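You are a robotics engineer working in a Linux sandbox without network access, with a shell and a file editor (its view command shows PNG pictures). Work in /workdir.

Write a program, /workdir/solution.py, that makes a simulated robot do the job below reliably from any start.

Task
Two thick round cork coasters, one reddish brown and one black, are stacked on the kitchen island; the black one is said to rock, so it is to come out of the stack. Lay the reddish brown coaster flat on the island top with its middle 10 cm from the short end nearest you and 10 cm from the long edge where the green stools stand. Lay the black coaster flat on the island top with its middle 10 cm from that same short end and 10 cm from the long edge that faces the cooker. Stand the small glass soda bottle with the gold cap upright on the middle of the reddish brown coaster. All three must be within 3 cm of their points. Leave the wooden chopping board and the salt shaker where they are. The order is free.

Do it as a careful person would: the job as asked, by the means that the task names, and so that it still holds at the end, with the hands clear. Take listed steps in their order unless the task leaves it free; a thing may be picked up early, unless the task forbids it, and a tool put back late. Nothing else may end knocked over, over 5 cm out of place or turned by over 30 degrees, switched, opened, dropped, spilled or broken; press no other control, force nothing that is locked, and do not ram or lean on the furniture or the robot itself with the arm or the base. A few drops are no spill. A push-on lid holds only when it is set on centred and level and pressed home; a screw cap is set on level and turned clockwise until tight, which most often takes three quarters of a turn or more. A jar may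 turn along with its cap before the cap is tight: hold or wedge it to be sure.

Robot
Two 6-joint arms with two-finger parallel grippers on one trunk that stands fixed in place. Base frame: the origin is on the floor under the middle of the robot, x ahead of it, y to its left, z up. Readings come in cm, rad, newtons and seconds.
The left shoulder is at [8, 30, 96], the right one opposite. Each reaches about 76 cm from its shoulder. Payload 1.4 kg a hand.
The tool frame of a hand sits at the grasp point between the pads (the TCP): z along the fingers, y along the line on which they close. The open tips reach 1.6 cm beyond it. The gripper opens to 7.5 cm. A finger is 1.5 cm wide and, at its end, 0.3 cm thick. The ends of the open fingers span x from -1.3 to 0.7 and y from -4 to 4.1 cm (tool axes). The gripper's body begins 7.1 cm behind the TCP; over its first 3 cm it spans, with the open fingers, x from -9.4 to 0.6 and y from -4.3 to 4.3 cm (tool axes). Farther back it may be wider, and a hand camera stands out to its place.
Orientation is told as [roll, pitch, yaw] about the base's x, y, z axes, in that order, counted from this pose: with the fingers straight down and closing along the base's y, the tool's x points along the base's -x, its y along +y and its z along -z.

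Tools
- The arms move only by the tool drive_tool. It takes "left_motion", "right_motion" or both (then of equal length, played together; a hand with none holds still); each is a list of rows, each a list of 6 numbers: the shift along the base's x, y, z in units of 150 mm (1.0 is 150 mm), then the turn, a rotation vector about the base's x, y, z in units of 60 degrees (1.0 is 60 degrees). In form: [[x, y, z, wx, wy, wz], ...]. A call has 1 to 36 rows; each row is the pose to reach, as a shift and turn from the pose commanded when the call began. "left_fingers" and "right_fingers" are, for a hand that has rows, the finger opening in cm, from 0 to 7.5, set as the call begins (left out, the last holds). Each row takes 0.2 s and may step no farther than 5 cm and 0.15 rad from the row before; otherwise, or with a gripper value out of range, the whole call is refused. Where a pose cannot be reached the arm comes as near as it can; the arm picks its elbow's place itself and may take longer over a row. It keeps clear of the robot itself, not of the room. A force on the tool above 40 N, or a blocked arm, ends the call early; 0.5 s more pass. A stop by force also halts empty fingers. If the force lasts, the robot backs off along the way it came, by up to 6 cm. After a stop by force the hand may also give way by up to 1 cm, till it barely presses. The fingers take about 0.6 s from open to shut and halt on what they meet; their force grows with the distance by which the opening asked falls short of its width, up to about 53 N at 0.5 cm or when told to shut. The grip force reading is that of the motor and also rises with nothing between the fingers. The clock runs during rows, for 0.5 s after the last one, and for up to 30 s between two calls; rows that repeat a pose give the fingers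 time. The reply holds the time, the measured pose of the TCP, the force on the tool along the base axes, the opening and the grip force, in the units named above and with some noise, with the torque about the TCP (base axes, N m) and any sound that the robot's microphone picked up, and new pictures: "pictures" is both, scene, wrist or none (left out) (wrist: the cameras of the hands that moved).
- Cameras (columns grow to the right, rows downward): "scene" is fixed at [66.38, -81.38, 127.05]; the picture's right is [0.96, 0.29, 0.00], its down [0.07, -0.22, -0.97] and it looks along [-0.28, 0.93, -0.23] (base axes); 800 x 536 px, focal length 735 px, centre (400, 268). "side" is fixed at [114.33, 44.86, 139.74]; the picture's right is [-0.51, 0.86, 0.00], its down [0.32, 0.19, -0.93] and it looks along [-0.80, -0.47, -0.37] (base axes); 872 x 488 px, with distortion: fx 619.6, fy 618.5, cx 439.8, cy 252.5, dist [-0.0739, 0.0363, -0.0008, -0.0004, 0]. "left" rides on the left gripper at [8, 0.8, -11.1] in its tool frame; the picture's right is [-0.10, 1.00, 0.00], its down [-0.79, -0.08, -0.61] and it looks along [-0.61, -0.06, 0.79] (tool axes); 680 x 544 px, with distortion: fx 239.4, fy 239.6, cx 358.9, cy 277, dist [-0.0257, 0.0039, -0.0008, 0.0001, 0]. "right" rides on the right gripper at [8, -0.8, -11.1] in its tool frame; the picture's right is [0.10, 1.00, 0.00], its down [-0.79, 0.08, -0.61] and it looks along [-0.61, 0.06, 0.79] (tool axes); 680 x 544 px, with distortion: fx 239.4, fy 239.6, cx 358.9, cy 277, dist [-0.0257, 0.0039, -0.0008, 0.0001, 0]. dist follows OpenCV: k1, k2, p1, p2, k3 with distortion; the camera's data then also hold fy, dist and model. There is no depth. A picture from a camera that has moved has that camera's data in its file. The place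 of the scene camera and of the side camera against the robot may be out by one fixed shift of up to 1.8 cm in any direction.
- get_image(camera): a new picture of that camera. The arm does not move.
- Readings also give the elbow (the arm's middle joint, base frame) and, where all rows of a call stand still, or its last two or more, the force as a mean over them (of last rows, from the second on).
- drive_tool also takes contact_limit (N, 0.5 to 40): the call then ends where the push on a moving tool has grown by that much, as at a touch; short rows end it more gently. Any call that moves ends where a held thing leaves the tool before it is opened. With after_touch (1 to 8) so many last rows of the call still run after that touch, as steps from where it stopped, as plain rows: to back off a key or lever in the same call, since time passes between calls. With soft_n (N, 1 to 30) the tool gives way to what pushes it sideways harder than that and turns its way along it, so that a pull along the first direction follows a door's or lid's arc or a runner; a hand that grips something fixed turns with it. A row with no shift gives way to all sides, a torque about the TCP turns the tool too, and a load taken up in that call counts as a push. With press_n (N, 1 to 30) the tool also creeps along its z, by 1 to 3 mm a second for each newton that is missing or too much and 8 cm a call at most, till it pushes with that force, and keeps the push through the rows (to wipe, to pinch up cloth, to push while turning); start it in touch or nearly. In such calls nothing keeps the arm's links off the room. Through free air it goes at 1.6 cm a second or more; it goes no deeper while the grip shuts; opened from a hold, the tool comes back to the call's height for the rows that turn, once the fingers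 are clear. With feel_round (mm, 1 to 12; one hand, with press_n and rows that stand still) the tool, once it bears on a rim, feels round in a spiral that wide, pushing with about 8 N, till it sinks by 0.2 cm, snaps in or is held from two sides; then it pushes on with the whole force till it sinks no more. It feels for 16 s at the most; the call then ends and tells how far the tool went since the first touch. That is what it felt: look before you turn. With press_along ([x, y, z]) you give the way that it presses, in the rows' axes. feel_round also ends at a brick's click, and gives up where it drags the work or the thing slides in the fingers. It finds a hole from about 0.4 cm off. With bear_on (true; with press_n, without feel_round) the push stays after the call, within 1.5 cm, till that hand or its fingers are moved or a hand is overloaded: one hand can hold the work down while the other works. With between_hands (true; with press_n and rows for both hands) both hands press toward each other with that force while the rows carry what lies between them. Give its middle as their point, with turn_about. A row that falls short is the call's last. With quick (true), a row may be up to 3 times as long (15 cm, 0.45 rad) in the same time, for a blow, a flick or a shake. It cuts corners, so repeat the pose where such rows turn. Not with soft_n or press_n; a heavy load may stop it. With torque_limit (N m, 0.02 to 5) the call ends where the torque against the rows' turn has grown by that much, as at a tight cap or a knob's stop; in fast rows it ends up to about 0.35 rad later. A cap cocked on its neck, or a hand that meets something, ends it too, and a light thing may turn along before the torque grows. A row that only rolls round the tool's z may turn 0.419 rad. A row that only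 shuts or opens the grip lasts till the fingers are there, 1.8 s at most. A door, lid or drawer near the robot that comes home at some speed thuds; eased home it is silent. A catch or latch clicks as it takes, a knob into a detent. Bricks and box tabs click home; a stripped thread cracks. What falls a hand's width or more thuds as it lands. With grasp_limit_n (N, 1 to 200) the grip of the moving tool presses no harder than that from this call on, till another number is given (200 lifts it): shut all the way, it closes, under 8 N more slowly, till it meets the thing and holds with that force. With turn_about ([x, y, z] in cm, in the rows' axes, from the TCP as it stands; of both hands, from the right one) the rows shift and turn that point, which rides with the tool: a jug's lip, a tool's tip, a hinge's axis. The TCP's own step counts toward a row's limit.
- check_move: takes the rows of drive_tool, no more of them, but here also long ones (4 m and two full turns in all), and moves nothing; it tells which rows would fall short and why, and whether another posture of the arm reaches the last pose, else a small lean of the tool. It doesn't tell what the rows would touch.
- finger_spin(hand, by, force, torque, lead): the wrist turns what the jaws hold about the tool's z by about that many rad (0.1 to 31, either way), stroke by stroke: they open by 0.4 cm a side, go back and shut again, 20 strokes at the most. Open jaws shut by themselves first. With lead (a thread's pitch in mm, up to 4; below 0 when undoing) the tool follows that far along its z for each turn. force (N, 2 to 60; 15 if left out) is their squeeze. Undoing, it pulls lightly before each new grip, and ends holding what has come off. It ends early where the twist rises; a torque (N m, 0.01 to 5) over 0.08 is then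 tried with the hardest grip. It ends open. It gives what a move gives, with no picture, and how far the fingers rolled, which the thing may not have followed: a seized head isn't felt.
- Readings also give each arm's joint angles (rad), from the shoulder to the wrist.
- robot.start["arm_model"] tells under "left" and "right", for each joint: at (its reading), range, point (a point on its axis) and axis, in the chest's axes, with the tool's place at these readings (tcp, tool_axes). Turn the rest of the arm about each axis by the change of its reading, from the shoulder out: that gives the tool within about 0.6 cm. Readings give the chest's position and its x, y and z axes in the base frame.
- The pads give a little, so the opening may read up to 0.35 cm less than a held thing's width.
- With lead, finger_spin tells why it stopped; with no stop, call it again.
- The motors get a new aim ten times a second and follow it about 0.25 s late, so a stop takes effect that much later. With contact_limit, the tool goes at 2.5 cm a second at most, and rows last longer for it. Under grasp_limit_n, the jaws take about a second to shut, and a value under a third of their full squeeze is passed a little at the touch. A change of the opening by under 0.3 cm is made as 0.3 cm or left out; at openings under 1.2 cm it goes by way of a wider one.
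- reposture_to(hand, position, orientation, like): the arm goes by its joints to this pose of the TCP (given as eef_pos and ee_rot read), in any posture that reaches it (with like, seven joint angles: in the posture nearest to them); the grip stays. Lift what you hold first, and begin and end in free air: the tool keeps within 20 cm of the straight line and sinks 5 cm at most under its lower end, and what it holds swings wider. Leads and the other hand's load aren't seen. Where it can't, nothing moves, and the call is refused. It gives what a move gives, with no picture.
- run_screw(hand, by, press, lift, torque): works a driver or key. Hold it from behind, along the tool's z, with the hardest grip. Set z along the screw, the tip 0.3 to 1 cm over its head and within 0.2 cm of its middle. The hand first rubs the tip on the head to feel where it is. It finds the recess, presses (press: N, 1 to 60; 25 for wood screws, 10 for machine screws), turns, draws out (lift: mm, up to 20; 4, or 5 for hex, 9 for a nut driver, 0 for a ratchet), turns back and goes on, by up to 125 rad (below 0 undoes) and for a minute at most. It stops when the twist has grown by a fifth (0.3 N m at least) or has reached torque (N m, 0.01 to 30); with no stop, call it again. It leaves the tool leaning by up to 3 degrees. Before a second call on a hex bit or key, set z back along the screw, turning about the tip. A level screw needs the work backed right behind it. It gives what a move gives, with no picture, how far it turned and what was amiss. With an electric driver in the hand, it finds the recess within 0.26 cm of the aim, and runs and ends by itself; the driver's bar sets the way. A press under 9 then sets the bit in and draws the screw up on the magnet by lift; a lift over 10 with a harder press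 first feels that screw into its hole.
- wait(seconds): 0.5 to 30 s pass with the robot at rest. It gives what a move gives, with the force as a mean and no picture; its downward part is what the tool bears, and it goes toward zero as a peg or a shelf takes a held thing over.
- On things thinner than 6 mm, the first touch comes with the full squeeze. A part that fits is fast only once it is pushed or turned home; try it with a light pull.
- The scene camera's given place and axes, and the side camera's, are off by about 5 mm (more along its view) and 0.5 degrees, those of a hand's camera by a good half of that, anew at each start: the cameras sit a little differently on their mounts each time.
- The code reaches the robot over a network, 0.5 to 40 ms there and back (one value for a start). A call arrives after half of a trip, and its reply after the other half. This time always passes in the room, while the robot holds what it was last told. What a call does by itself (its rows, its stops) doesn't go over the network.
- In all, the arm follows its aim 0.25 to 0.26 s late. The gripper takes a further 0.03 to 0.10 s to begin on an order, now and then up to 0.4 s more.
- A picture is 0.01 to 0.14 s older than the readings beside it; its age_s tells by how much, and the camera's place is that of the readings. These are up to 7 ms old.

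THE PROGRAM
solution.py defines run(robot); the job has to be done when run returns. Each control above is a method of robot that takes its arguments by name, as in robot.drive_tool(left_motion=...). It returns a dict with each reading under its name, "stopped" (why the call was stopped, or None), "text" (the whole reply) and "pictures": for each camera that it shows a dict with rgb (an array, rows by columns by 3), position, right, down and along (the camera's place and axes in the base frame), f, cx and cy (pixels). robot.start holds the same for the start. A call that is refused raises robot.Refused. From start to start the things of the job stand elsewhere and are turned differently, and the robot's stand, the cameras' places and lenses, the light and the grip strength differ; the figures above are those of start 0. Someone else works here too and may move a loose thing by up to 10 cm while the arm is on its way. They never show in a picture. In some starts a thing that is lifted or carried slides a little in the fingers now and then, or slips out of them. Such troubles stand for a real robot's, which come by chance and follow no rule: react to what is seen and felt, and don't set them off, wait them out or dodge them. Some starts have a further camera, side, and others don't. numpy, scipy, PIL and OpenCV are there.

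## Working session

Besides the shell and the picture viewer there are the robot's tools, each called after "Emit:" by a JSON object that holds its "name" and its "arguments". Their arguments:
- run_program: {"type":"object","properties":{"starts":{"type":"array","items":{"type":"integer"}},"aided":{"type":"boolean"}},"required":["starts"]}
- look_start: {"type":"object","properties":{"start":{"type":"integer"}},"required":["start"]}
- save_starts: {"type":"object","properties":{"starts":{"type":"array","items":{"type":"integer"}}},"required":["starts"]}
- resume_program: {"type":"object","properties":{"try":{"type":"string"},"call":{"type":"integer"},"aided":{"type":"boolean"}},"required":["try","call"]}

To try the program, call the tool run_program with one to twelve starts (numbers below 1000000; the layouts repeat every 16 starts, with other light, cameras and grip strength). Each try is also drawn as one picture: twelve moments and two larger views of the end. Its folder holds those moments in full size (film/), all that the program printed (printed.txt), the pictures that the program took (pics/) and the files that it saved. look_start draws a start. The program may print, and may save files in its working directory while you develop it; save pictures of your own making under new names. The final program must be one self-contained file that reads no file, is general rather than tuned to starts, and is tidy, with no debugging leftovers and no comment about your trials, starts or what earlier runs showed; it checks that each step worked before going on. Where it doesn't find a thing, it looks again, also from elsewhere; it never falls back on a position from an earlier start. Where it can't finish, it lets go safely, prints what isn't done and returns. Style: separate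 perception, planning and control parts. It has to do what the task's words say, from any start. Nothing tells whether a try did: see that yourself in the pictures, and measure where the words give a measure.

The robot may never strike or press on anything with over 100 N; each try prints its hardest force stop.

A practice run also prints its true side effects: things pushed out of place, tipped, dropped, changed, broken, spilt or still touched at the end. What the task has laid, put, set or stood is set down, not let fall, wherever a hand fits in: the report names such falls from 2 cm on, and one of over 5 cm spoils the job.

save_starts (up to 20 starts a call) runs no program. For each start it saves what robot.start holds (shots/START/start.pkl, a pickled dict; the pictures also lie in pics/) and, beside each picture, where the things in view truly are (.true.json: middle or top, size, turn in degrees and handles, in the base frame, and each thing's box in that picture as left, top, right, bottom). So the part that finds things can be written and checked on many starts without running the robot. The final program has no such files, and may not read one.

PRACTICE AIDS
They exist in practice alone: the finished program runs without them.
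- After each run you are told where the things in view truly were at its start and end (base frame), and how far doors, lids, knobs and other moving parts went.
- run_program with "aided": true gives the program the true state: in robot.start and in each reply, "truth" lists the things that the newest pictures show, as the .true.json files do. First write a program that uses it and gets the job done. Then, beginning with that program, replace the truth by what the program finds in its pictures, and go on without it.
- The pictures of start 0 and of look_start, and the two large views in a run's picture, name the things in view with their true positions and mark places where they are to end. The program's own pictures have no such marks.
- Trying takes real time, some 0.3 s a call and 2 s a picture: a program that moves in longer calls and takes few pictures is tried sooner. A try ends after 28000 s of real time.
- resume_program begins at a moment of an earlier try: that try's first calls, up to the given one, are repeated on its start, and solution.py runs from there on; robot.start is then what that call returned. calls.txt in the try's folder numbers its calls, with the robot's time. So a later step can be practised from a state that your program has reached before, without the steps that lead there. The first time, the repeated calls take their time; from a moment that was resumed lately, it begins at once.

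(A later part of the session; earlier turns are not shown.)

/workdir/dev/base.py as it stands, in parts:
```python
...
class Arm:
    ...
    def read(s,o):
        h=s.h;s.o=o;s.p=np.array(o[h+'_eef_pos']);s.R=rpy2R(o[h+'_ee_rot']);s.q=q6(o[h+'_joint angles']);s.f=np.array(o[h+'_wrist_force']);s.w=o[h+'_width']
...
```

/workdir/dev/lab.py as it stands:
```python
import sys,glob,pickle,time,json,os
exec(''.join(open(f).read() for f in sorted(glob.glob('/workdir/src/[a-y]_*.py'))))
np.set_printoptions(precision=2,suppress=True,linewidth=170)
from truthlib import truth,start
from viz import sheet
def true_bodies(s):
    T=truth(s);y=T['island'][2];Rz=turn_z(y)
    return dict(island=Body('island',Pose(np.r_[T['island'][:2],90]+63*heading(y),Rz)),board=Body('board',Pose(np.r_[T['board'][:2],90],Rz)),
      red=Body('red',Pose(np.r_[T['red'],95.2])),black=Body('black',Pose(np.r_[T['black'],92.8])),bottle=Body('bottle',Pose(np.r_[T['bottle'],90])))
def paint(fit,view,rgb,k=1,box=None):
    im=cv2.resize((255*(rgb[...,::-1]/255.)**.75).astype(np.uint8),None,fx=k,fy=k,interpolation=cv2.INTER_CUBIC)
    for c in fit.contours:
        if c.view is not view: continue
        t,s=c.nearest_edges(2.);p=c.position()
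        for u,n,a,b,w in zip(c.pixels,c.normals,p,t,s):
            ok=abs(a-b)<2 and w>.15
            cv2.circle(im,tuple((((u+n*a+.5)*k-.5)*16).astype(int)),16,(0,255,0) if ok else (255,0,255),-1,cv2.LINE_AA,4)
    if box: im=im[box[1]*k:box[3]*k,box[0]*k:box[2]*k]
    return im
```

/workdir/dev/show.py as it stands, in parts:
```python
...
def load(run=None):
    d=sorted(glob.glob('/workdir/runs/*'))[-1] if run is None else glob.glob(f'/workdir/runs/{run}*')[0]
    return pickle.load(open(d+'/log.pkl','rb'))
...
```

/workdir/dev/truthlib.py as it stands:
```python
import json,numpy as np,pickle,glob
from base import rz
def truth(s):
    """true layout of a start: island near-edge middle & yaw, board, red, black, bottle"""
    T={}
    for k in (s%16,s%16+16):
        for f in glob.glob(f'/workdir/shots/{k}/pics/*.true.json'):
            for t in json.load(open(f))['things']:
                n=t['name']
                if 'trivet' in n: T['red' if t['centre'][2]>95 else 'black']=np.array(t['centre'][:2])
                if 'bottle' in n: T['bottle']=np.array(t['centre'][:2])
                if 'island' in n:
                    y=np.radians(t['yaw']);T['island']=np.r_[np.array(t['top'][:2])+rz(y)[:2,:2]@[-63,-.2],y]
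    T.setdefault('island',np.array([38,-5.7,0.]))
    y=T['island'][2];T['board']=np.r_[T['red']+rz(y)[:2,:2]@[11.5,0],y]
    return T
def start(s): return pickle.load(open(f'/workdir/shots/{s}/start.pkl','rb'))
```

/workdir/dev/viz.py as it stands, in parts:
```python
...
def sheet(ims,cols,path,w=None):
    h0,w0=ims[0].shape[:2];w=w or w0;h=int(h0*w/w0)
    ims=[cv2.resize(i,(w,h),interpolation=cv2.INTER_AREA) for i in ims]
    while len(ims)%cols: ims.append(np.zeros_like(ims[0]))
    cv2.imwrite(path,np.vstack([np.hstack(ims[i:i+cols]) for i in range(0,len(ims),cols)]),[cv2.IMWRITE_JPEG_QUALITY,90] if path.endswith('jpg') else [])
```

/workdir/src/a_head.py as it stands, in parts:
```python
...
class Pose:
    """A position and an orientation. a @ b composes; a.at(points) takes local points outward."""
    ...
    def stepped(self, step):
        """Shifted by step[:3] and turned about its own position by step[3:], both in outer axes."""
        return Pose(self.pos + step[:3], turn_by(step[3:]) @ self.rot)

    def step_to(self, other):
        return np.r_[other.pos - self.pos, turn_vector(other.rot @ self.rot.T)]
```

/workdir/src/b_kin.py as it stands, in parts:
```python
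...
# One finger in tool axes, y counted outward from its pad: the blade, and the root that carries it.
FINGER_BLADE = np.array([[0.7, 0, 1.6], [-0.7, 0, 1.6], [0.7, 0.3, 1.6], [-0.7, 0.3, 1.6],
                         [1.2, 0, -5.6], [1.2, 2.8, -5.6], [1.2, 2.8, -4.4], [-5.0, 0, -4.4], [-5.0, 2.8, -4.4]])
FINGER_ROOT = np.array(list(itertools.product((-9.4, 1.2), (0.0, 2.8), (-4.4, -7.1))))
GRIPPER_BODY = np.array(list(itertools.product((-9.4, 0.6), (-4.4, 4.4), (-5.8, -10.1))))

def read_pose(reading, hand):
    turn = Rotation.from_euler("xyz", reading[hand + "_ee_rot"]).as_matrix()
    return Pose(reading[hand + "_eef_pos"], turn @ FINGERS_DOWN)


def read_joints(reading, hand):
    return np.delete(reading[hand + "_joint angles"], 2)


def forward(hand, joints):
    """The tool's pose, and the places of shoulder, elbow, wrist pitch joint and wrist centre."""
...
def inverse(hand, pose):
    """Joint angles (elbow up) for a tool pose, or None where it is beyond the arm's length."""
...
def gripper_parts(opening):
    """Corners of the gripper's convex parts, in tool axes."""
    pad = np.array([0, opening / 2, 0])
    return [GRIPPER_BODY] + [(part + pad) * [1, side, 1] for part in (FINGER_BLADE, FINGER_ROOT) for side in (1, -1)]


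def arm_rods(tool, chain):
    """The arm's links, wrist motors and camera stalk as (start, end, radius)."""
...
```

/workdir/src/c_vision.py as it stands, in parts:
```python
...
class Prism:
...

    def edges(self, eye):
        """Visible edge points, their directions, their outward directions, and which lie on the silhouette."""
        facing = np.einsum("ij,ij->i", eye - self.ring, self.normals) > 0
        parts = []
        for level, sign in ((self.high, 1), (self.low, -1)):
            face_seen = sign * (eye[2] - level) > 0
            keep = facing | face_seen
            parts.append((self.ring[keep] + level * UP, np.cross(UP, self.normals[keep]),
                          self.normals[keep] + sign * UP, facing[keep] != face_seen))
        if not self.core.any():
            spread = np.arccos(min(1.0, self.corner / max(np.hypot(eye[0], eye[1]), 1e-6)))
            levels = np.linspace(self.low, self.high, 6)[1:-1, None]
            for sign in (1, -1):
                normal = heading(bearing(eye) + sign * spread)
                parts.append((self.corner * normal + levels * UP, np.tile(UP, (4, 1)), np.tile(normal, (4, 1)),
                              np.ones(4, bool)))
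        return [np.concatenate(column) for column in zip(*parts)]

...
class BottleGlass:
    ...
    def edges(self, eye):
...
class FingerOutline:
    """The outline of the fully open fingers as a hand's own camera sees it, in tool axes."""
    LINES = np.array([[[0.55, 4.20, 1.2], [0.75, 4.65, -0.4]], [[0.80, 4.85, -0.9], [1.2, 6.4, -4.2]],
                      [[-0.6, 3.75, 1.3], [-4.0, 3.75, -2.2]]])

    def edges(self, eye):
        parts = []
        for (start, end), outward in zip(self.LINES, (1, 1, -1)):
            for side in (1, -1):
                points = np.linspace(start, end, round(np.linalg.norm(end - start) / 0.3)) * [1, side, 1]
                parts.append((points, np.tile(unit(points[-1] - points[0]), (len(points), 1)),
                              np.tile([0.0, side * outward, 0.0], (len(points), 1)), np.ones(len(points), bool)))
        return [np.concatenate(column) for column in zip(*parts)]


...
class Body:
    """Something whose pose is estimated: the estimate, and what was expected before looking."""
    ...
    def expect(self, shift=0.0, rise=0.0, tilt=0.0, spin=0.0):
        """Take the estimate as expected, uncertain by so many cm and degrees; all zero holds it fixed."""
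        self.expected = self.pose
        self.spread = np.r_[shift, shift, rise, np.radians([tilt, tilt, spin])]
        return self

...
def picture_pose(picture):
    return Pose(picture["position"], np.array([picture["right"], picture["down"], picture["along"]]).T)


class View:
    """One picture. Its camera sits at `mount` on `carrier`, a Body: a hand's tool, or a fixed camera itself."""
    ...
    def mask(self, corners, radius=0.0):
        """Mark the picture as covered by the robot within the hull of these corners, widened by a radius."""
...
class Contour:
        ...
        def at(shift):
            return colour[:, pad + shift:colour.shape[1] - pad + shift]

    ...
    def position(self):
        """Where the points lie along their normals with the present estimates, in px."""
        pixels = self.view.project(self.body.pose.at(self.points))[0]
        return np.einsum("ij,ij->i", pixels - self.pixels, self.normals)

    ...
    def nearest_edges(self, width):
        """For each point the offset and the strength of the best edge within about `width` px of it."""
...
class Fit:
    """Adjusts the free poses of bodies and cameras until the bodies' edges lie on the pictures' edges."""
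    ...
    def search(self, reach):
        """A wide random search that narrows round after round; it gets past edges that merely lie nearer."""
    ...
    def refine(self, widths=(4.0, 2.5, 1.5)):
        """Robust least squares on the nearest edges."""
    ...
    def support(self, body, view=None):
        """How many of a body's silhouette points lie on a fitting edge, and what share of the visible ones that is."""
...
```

```bash
cd /workdir/src; python3 - <<'EOF'
s=open('c_vision.py').read()
a=s.index("    LINES = np.array(");b=s.index("    def edges(self, eye):\n        parts = []\n        for (start, end)")
s=s[:a]+'''    LINES = np.array([[[0.37, 4.21, 1.39], [0.37, 4.60, -0.79]], [[0.37, 4.77, -1.23], [0.07, 6.54, -4.69]],
                      [[-0.90, 3.75, 1.29], [-3.66, 3.75, -2.97]]])

'''+s[b:]
open('c_vision.py','w').write(s)
s=open('b_kin.py').read()
a=s.index("FINGER_BLADE =");b=s.index("GRIPPER_BODY =")
s=s[:a]+'''FINGER_BLADE = np.array([[0.5, 0, 1.7], [-0.9, 0, 1.5], [0.5, 0.4, 1.6], [-0.7, 0.4, 1.6],
                         [0.4, 0, -4.7], [0.4, 2.8, -4.7], [-5.0, 0, -4.7], [-5.0, 2.8, -4.7]])
FINGER_ROOT = np.array(list(itertools.product((-9.4, 0.4), (0.0, 2.8), (-4.7, -7.1))))
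'''+s[b:]
open('b_kin.py','w').write(s)
EOF
cd ../dev; cat >> lab.py <<'EOF'
def cal_mount(o,h):
    c=o['pictures'][h];m=read_pose(o,h).inverse()@picture_pose(c)
    cam=Body('camera',m).expect(.3,.3,.3,.3);F=Body('fingers',Pose())
    f=Fit([View(c,cam,Pose())],[F]).search(24).refine();return cam.pose
def mask_robot(v,o,true=None):
    for h in HANDS:
        tool=(true or {}).get(h) or read_pose(o,h)
        for part in gripper_parts(o[h+'_width']): v.mask(tool.at(part))
        if v.carrier.kind!=h:
            for a,b,r in arm_rods(tool,forward(h,read_joints(o,h))[1]): v.mask(np.array([a,b]),r+1)
        else: v.mask(tool.at(np.array([[-4.4,0,-10],[-4.4,0,-14]])),3.2)
def hview(o,h,mount,sp=(.8,.8,2.5,2.)):
    v=View(o['pictures'][h],Body(h,read_pose(o,h)).expect(*sp),mount);mask_robot(v,o);return v
EOF
cat > t_cal.py <<'EOF'
from lab import *
ims=[];out=[];RES={}
for s in (0,1,3,5,6,7,8,9,11,13):
    L=pickle.load(open(f'../runs/006_start{s}/log.pkl','rb'));B=true_bodies(s)
    M={e['h']:cal_mount(e['o'],e['h']) for e in L if e['tag']=='survey'}
    for e in L:
        h=e['h'];o=e['o']
        if h not in o['pictures']: continue
        t0=time.time();v=hview(o,h,M[h]);f=Fit([v],list(B.values())).search(40).search(14).refine()
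        d=v.carrier.expected.step_to(v.carrier.pose);sup=[f.support(b) for b in B.values()]
        out.append(dict(s=s,h=h,tag=e['tag'],q=read_joints(o,h),d=d,sup=sup))
        if s in(0,1): print(s,h,e['tag'],d[:3],np.degrees(d[3:]).round(1),[f'{a}/{b:.1f}' for a,b in sup],round(time.time()-t0,1))
        if s==1: ims.append(paint(f,v,o['pictures'][h]['rgb'],1,(0,0,680,400)))
pickle.dump(out,open('cal.pkl','wb'));sheet(ims[:9],3,'o.jpg')
EOF
python3 t_cal.py
```

```text
0 left survey [-0.02 -0.12 -0.05] [-1.4 -1.3  0.9] ['149/1.0', '41/0.7', '45/0.8', '17/0.7', '20/0.5'] 0.2
0 right survey [ 0.21 -0.29 -0.99] [-1.9  0.2  0.2] ['155/1.0', '50/0.8', '49/0.8', '28/0.8', '0/0.0'] 0.2
0 left cal 4 34 90 [-0.31 -0.13 -0.25] [-2.  -1.3 -0.1] ['124/1.0', '36/0.8', '15/0.6', '0/0.0', '28/0.6'] 0.1
0 left cal -45 10 0 [-0.02  0.02 -0.13] [-1.  -0.1 -0.3] ['86/1.0', '0/0.0', '0/0.0', '0/0.0', '0/0.0'] 0.1
0 left cal 4 12 0 [-0.14 -0.09 -0.06] [-1.2 -0.9 -0.6] ['92/1.0', '0/0.0', '0/0.0', '0/0.0', '31/0.5'] 0.1
0 left cal -23 38 90 [-0.36 -0.44  0.47] [-1.5 -0.7  0.1] ['141/1.0', '34/0.6', '25/0.8', '0/0.0', '38/0.7'] 0.2
0 left cal -26 28 0 [-0.22 -0.16  0.96] [-1.  -0.6  0.1] ['118/1.0', '49/1.0', '21/1.0', '10/1.0', '54/0.8'] 0.1
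0 right cal 27 26 -90 [ 0.28 -0.3  -0.89] [-1.7  0.9 -0.8] ['77/1.0', '64/0.8', '36/1.0', '41/0.9', '28/0.8'] 0.2
0 right cal 27 51 -90 [ 0.26 -0.33 -0.04] [-2.4  0.7  0.4] ['93/0.9', '87/1.0', '54/1.0', '34/1.0', '32/0.7'] 0.2
0 right cal 31 44 90 [ 0.01  0.22 -0.34] [-3.   1.2  0.5] ['83/0.7', '81/1.0', '86/1.0', '33/0.8', '30/0.6'] 0.2
0 right cal -5 58 90 [ 0.02 -0.19 -0.15] [-2.1  1.5  0.4] ['99/0.9', '43/0.6', '63/0.9', '36/0.8', '0/0.0'] 0.1
0 right cal 14 51 90 [ 0.08 -0.22 -0.44] [-2.8  0.8  0. ] ['87/0.7', '83/0.9', '98/1.0', '24/0.7', '44/0.6'] 0.2
1 left survey [ 0.2   0.19 -0.81] [ 1.6  0.5 -1.8] ['146/1.0', '41/0.8', '36/0.9', '13/0.7', '6/0.4'] 0.2
1 right survey [ 0.41 -0.35 -3.09] [-0.7  9.8  2.5] ['148/1.0', '47/0.8', '33/1.0', '20/0.8', '0/0.0'] 0.2
1 left cal -16 16 -90 [ 0.47  0.02 -1.17] [ 2.1  1.1 -0.2] ['80/1.0', '60/0.9', '33/1.0', '0/0.0', '21/0.5'] 0.1
1 left cal -42 44 -90 [-0.03  0.1  -0.63] [ 1.2  0.6 -1.2] ['81/0.9', '70/0.8', '57/0.9', '0/0.0', '28/0.6'] 0.1
1 left cal -15 22 90 [ 0.57 -0.12 -0.87] [ 2.4  1.  -0.8] ['149/1.0', '33/0.6', '28/0.8', '0/0.0', '32/0.5'] 0.2
1 left cal -18 20 90 [ 0.54 -0.16 -0.72] [ 1.4  1.1 -1.1] ['144/0.9', '35/0.8', '23/0.8', '0/0.0', '37/0.6'] 0.2
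1 left cal -40 32 0 [-0.06  0.31  0.08] [ 3.3  0.4 -1.4] ['107/0.8', '46/0.9', '58/1.0', '0/0.0', '0/0.0'] 0.1
1 right cal 26 12 90 [-2.02 -0.96 -1.07] [-2.4  2.7  3.1] ['59/0.7', '67/0.9', '17/0.4', '3/0.1', '0/0.0'] 0.1
1 right cal 35 15 0 [-1.68  0.45 -2.17] [-4.4  3.7 -4. ] ['86/0.7', '23/0.4', '9/0.1', '6/0.2', '20/0.5'] 0.1
1 right cal -4 21 0 [-0.23  0.01 -0.32] [ 0.7 -0.1  3.8] ['73/0.8', '14/0.3', '0/0.0', '0/0.0', '0/0.0'] 0.1
1 right cal -3 52 -90 [ 0.18 -0.17  0.03] [-2.4 -0.6  1.6] ['102/0.8', '2/0.1', '2/0.1', '0/0.0', '2/0.5'] 0.3
1 right cal 16 31 -90 [-0.08  0.1  -0.9 ] [-0.6  1.1  0.4] ['61/0.7', '23/0.3', '2/0.0', '0/0.0', '12/0.3'] 0.2
```

View /workdir/dev/o.jpg

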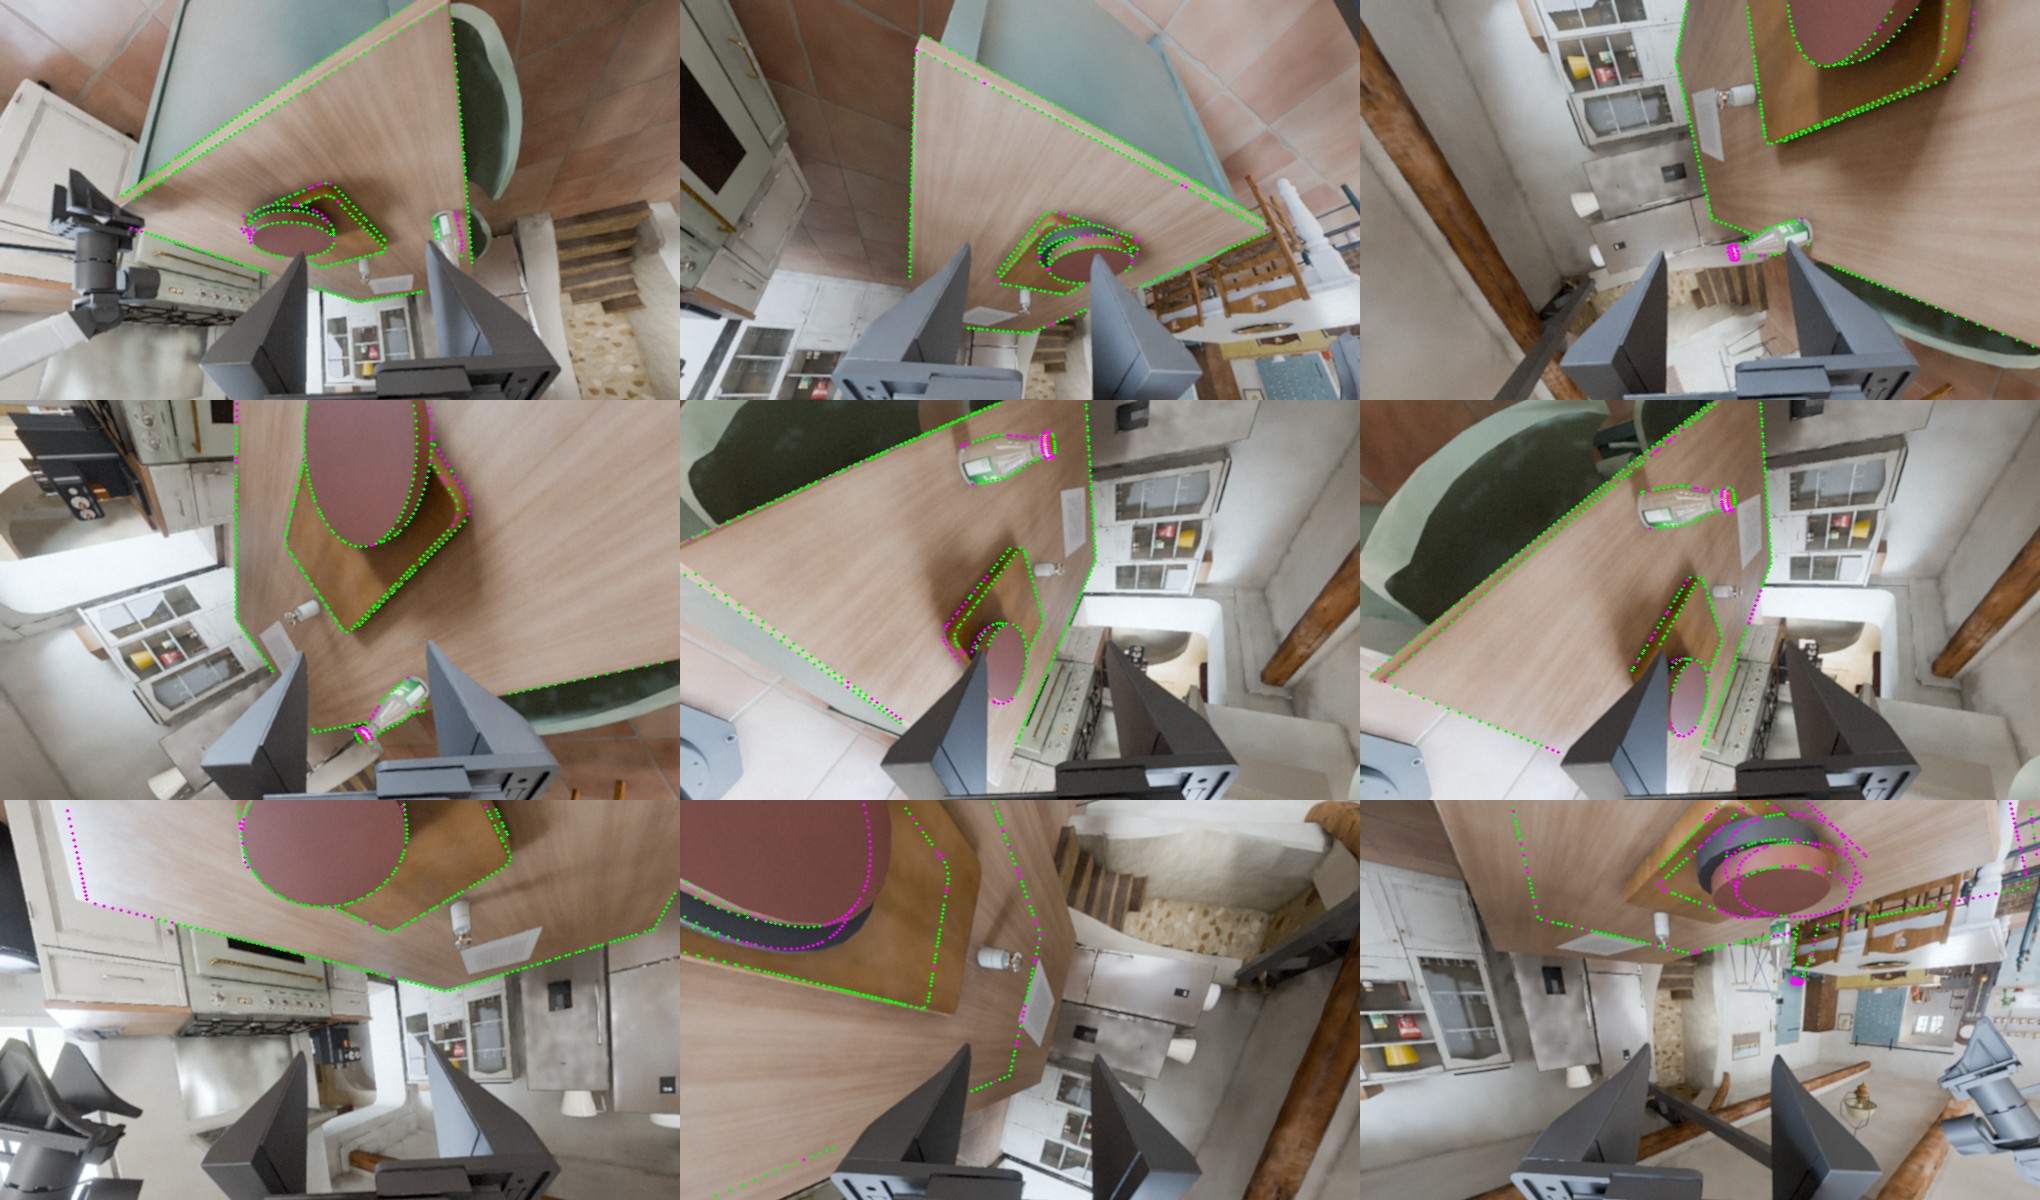

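```bash
cd /workdir/dev; cat > t_cal.py <<'EOF'
from lab import *
def score(f):
    tot=0
    for c in f.contours:
        t,s=c.nearest_edges(1.5);tot+=np.sum(np.maximum(s-.2,0)*np.exp(-.5*((t-c.position())/1.5)**2))
    return tot
out=[]
for s in (0,1,3,5,6,7,8,9,11,13):
    L=pickle.load(open(f'../runs/006_start{s}/log.pkl','rb'));B=true_bodies(s)
    M={e['h']:cal_mount(e['o'],e['h']) for e in L if e['tag']=='survey'}
    rng=np.random.default_rng(0);last={}
    for e in L:
        h=e['h'];o=e['o']
        if h not in o['pictures']: continue
        v=hview(o,h,M[h],(2,2,5,4));P0=v.carrier.pose;q=read_joints(o,h);best=None
        for k in range(8):
            dq=rng.normal(0,1,6)*np.radians([1,1,1,4,3,2])*(k>0)
            if k==0 and h in last: v.carrier.pose=P0.stepped(last[h])
            else: v.carrier.pose=forward(h,q+dq)[0]
            v.carrier.expect(1,1,3,2.5);f=Fit([v],list(B.values())).search(40).search(14)
            v.carrier.expected=P0;v.carrier.spread*=3;f.refine();sc=score(f)
            if best is None or sc>best[0]: best=(sc,P0.step_to(v.carrier.pose),[f.support(b) for b in B.values()],sum(len(c.points) for c in f.contours))
        sc,d,sup,n=best
        if h not in last: last[h]=d
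        out.append(dict(s=s,h=h,tag=e['tag'],q=q,d=d,sup=sup,sc=sc/n,n=n))
pickle.dump(out,open('cal.pkl','wb'))
EOF
time python3 t_cal.py; cat > t_cal2.py <<'EOF'
from lab import *
out=pickle.load(open('cal.pkl','rb'))
def J(h,q):
    P=forward(h,q)[0];return np.array([P.step_to(forward(h,q+1e-4*e)[0])/1e-4 for e in np.eye(6)]).T
W=np.r_[1/.25,1/.25,1/.25,[1/np.radians(.4)]*3]
allr=[]
for s in sorted({e['s'] for e in out}):
    for h in HANDS:
        E=[e for e in out if e['s']==s and e['h']==h and e['sc']>.12 and e['sup'][2][0]>10]
        A=np.vstack([J(h,e['q'])*W[:,None] for e in E]);b=np.concatenate([e['d']*W for e in E])
        x=np.linalg.solve(A.T@A+np.eye(6)/np.radians(5)**2,A.T@b);r=((b-A@x).reshape(-1,6)/W);r[:,3:]=np.degrees(r[:,3:]);allr.append(r)
        d=E[0]['d'];print(s,h[0],len(E),'survey',d[:3].round(1),np.degrees(d[3:]).round(1),'dq',np.degrees(x).round(1),'rms',np.sqrt((r**2).mean(0)))
print(np.vstack(allr).std(0), np.sort([e['sc'] for e in out])[:15])
EOF
python3 t_cal2.py
```

```text
0 l 4 survey [-0.  -0.1 -0.1] [-1.4 -1.3  0.9] dq [-0.  -1.5  1.9 -1.8 -0.7  1.3] rms [0.08 0.19 0.4  0.18 0.21 0.21]
0 r 6 survey [ 0.2 -0.3 -1. ] [-1.9  0.2  0.2] dq [ 0.4  1.  -0.8  1.3  1.7 -1.2] rms [0.11 0.21 0.43 0.45 0.45 0.24]
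1 l 6 survey [ 0.2  0.2 -0.8] [ 1.6  0.5 -1.8] dq [ 0.1  0.8  0.   0.8  0.2 -2.3] rms [0.26 0.12 0.45 0.49 0.25 0.28]
1 r 6 survey [ 0.4 -0.4 -3.1] [-0.6  9.8  2.5] dq [-2.1  6.7 -4.8  8.5 -3.5 -3. ] rms [0.5  0.85 0.83 0.48 0.59 0.47]
3 l 5 survey [ 0.3  0.1 -0.8] [ 1.3  1.3 -2.9] dq [-0.3  1.9 -1.6  1.9 -1.  -3.6] rms [0.22 0.26 0.33 0.22 0.21 0.19]
3 r 5 survey [0.  0.2 0.3] [-1.3 -3.8  2.8] dq [ 0.6 -2.   1.5 -1.8 -0.1 -3.6] rms [0.23 0.41 0.12 0.47 0.39 0.32]
5 l 6 survey [ 0.2  0.3 -1.3] [-2.8  4.3  0.7] dq [-2.8  2.1 -1.3  3.2 -4.2  0.7] rms [0.4  0.57 0.62 0.83 0.32 0.61]
5 r 6 survey [ 0.1 -0.2 -0.8] [-0.3  1.4 -1.9] dq [-0.   0.9 -0.2  1.3  1.1  1.4] rms [0.27 0.1  0.25 0.54 0.49 0.34]
6 l 4 survey [ 0.1  0.1 -0.9] [-0.5  1.5 -1.7] dq [-1.3  1.1  0.3  0.7 -2.6 -2. ] rms [0.25 0.33 0.21 0.39 0.38 0.13]
6 r 6 survey [-0.1  0.2 -0.3] [ 4.1  0.2 -2.1] dq [-0.8 -0.6  0.6 -0.1 -2.3  3.1] rms [0.27 0.27 0.24 0.51 0.29 0.18]
7 l 6 survey [-0.   0.   0.1] [-0.7 -1.8 -0.7] dq [-0.1 -1.1  0.7 -0.9 -0.8 -0.9] rms [0.16 0.33 0.17 0.34 0.21 0.32]
7 r 5 survey [ 0.4 -0.3 -1. ] [-2.5  0.3 -0.7] dq [ 1.1  0.3  0.7  0.   3.1 -0.3] rms [0.27 0.3  0.33 0.46 0.31 0.27]
8 l 5 survey [0.1 0.2 0.4] [ 1.1 -4.   1.3] dq [ 0.1 -2.7  2.  -2.6  1.9  0.3] rms [0.28 0.39 0.42 0.33 0.43 0.22]
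8 r 6 survey [ 0.2  0.1 -0.4] [ 3.1  0.2 -1.8] dq [-1.1 -1.   1.4 -0.9 -2.1  2.4] rms [0.4  0.19 0.25 0.48 0.5  0.18]
9 l 6 survey [-0.2  0.1  0.3] [ 0.3 -2.6  0.5] dq [ 0.3 -2.5  2.1 -1.9  0.8  0.1] rms [0.15 0.37 0.22 0.37 0.68 0.31]
9 r 5 survey [0.2 0.1 0.1] [-0.4 -2.9  0.8] dq [ 0.6 -1.8  2.  -2.5  0.4 -1. ] rms [0.36 0.24 0.34 0.51 0.35 0.27]
11 l 4 survey [-0.1  0.1 -0.6] [-2.6  0.6  1.4] dq [-1.3 -0.3  0.5  0.2 -2.1  1.5] rms [0.22 0.15 0.37 0.28 0.44 0.23]
11 r 6 survey [ 0.3 -0.3 -1.1] [-2.1  0.3  1.3] dq [ 0.5  0.8 -0.   0.7  1.3 -2.2] rms [0.28 0.25 0.44 0.49 0.24 0.27]
13 l 4 survey [ 0.1  0.3 -0.4] [-2.   2.9  3.1] dq [-1.4  1.  -0.8  2.1 -1.2  2.9] rms [0.44 0.36 0.33 0.26 0.2  0.2 ]
13 r 4 survey [ 0.1 -0.  -1.3] [-0.7  3.4 -0.7] dq [-1.   1.8  0.2  1.4  0.  -0.5] rms [0.33 0.43 0.16 0.22 0.4  0.19]
[0.29 0.36 0.39 0.45 0.4  0.3 ] [0.34 0.34 0.35 0.35 0.35 0.36 0.36 0.36 0.36 0.36 0.36 0.36 0.37 0.37 0.37]
real	2m12.775s
user	4m8.244s
sys	0m0.184s
```

```bash
cd /workdir/dev; cat > t_cal3.py <<'EOF'
from lab import *
out=pickle.load(open('cal.pkl','rb'))
for s,h in ((1,'right'),(5,'left')):
    for e in out:
        if e['s']==s and e['h']==h: print(e['tag'].ljust(16),forward(h,e['q'])[0].pos.round(0),e['q'].round(1),e['d'][:3],np.degrees(e['d'][3:]).round(1),e['sup'][2][0])
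def J(h,q):
    P=forward(h,q)[0];return np.array([P.step_to(forward(h,q+1e-4*e)[0])/1e-4 for e in np.eye(6)]).T
def feats(h,q):
    P,ch=forward(h,q);j=J(h,q);Z=np.zeros((3,3));R=P.rot
    def cr(v): return np.array([[0,-v[2],v[1]],[v[2],0,-v[0]],[-v[1],v[0],0]])
    # gravity torque about each joint
    ms=[((ch[0]+ch[1])/2,1.5),((ch[1]+ch[2])/2,1.),((ch[2]+ch[3])/2,.45),(ch[3],.4),(P.at([-4.4,0,-9]),.8)]
    piv=[ch[0],ch[0],ch[1],ch[2],ch[3],ch[3]];first=[0,0,1,2,3,4]
    tau=np.array([sum(j[3:,i]@np.cross((c-piv[i])/100,[0,0,-9.8*m]) for c,m in ms[first[i]:]) for i in range(6)])
    return dict(joint=j,toolrot=np.vstack([Z,R]),toolpos=np.vstack([R,Z]),baserot=np.vstack([-cr(P.pos-ARM_BASE[h]),np.eye(3)]),basepos=np.vstack([np.eye(3),Z]),sag=j*tau,gain=j*(q-[0,.1,2,.9,1.57,0]),worldrot=np.vstack([Z,np.eye(3)]))
G=[[e for e in out if e['s']==s and e['h']==h and e['sup'][2][0]>10] for s in sorted({e['s'] for e in out}) for h in HANDS]
F=[[feats(e['h'],e['q']) for e in E] for E in G]
names=list(F[0][0]);sizes=[F[0][0][n].shape[1] for n in names]
Phi=[np.vstack([np.hstack([f[n] for n in names]) for f in FF]) for FF in F];Y=[np.concatenate([e['d'] for e in E]) for E in G]
from scipy.optimize import minimize
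s0=np.concatenate([np.full(k,.3 if 'pos' in n else .005 if n in('sag','gain') else .015) for n,k in zip(names,sizes)]+[[.2,.004]])
def nll(x):
    s=np.exp(x);t=0
    for A,y in zip(Phi,Y):
        K=(A*s[:-2]**2)@A.T+np.diag(np.tile(np.r_[[s[-2]**2]*3,[s[-1]**2]*3],len(y)//6));c=np.linalg.cholesky(K);z=np.linalg.solve(c,y);t+=.5*z@z+np.log(np.diag(c)).sum()
    return t+.05*((x-np.log(s0))**2).sum()
r=minimize(nll,np.log(s0),method='L-BFGS-B');s=np.exp(r.x);i=0
for n,k in zip(names,sizes): print(n,s[i:i+k] if 'pos' in n else np.degrees(s[i:i+k]));i+=k
print('noise',s[-2],np.degrees(s[-1]),r.fun)
EOF
OMP_NUM_THREADS=1 python3 t_cal3.py
```

```text
survey           [ 33. -25. 117.] [ 0.1 -0.2  1.3  1.4  1.4 -0.2] [ 0.45 -0.43 -3.15] [-0.6  9.8  2.5] 33
cal 26 12 90     [ 59. -14. 120.] [0.1 0.3 1.4 0.1 1.3 1.5] [ 2.52 -0.47 -5.05] [-2.2 10.1  2.1] 40
cal 35 15 0      [ 39. -25. 120.] [-0.2 -0.4  1.8  0.6  0.8 -0.3] [ 1.15  0.17 -3.39] [0.5 9.  2. ] 64
cal -4 21 0      [ 54. -33. 120.] [-0.1  0.1  1.3  0.5  1.6  0. ] [ 1.51 -0.81 -3.85] [-0.8 11.2  3.2] 12
cal -3 52 -90    [ 41. -31. 119.] [ 0.1 -0.   1.2  1.3  1.7 -1.4] [ 0.75 -0.69 -3.16] [-0.6 10.5  2.8] 31
cal 16 31 -90    [ 47.  -3. 118.] [ 0.8  0.2  1.2  0.7  2.  -1.3] [ 2.24 -1.53 -3.85] [-9.   7.7  2.7] 83
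survey           [ 33.  25. 117.] [ 0.1 -0.2  1.3  1.4  1.4 -0.2] [ 0.18  0.34 -1.32] [-2.8  4.3  0.7] 35
cal -35 54 0     [ 42.  22. 114.] [ 0.1  0.2  1.   1.4  1.3 -0.4] [ 0.07  0.53 -1.13] [-2.7  4.6  1.1] 40
cal -12 17 -90   [ 52.   1. 118.] [0.6 0.1 1.6 0.2 1.9 1.7] [ 0.91  1.13 -1.52] [-0.5  4.5 -1.1] 72
cal -41 41 90    [ 43.   6. 118.] [ 0.7  0.1  1.2  1.   1.5 -1.6] [ 0.81  2.01 -0.74] [ 0.8  5.2 -1.1] 65
cal -27 21 0     [ 48.  19. 120.] [ 0.1 -0.1  1.4  0.6  1.3 -0.1] [ 0.36  0.94 -1.41] [-1.9  5.1 -1.5] 80
cal -4 14 0      [ 43.  30. 120.] [-0.  -0.4  1.8  0.4  1.5 -0. ] [ 0.89  0.17 -2.07] [-3.1  4.2 -1.3] 44
joint [0.33 0.17 0.72 2.8  1.5  2.09]
toolrot [0.18 0.15 0.25]
toolpos [0.08 0.02 0.29]
baserot [0.14 0.79 0.33]
basepos [1.07 0.37 0.05]
sag [0.29 0.01 0.07 0.14 0.14 0.29]
gain [0.07 0.06 0.15 0.42 0.07 0.14]
worldrot [0.11 0.21 0.1 ]
noise 0.26786236602051583 0.2979166506883705 -1425.5127213567466
```

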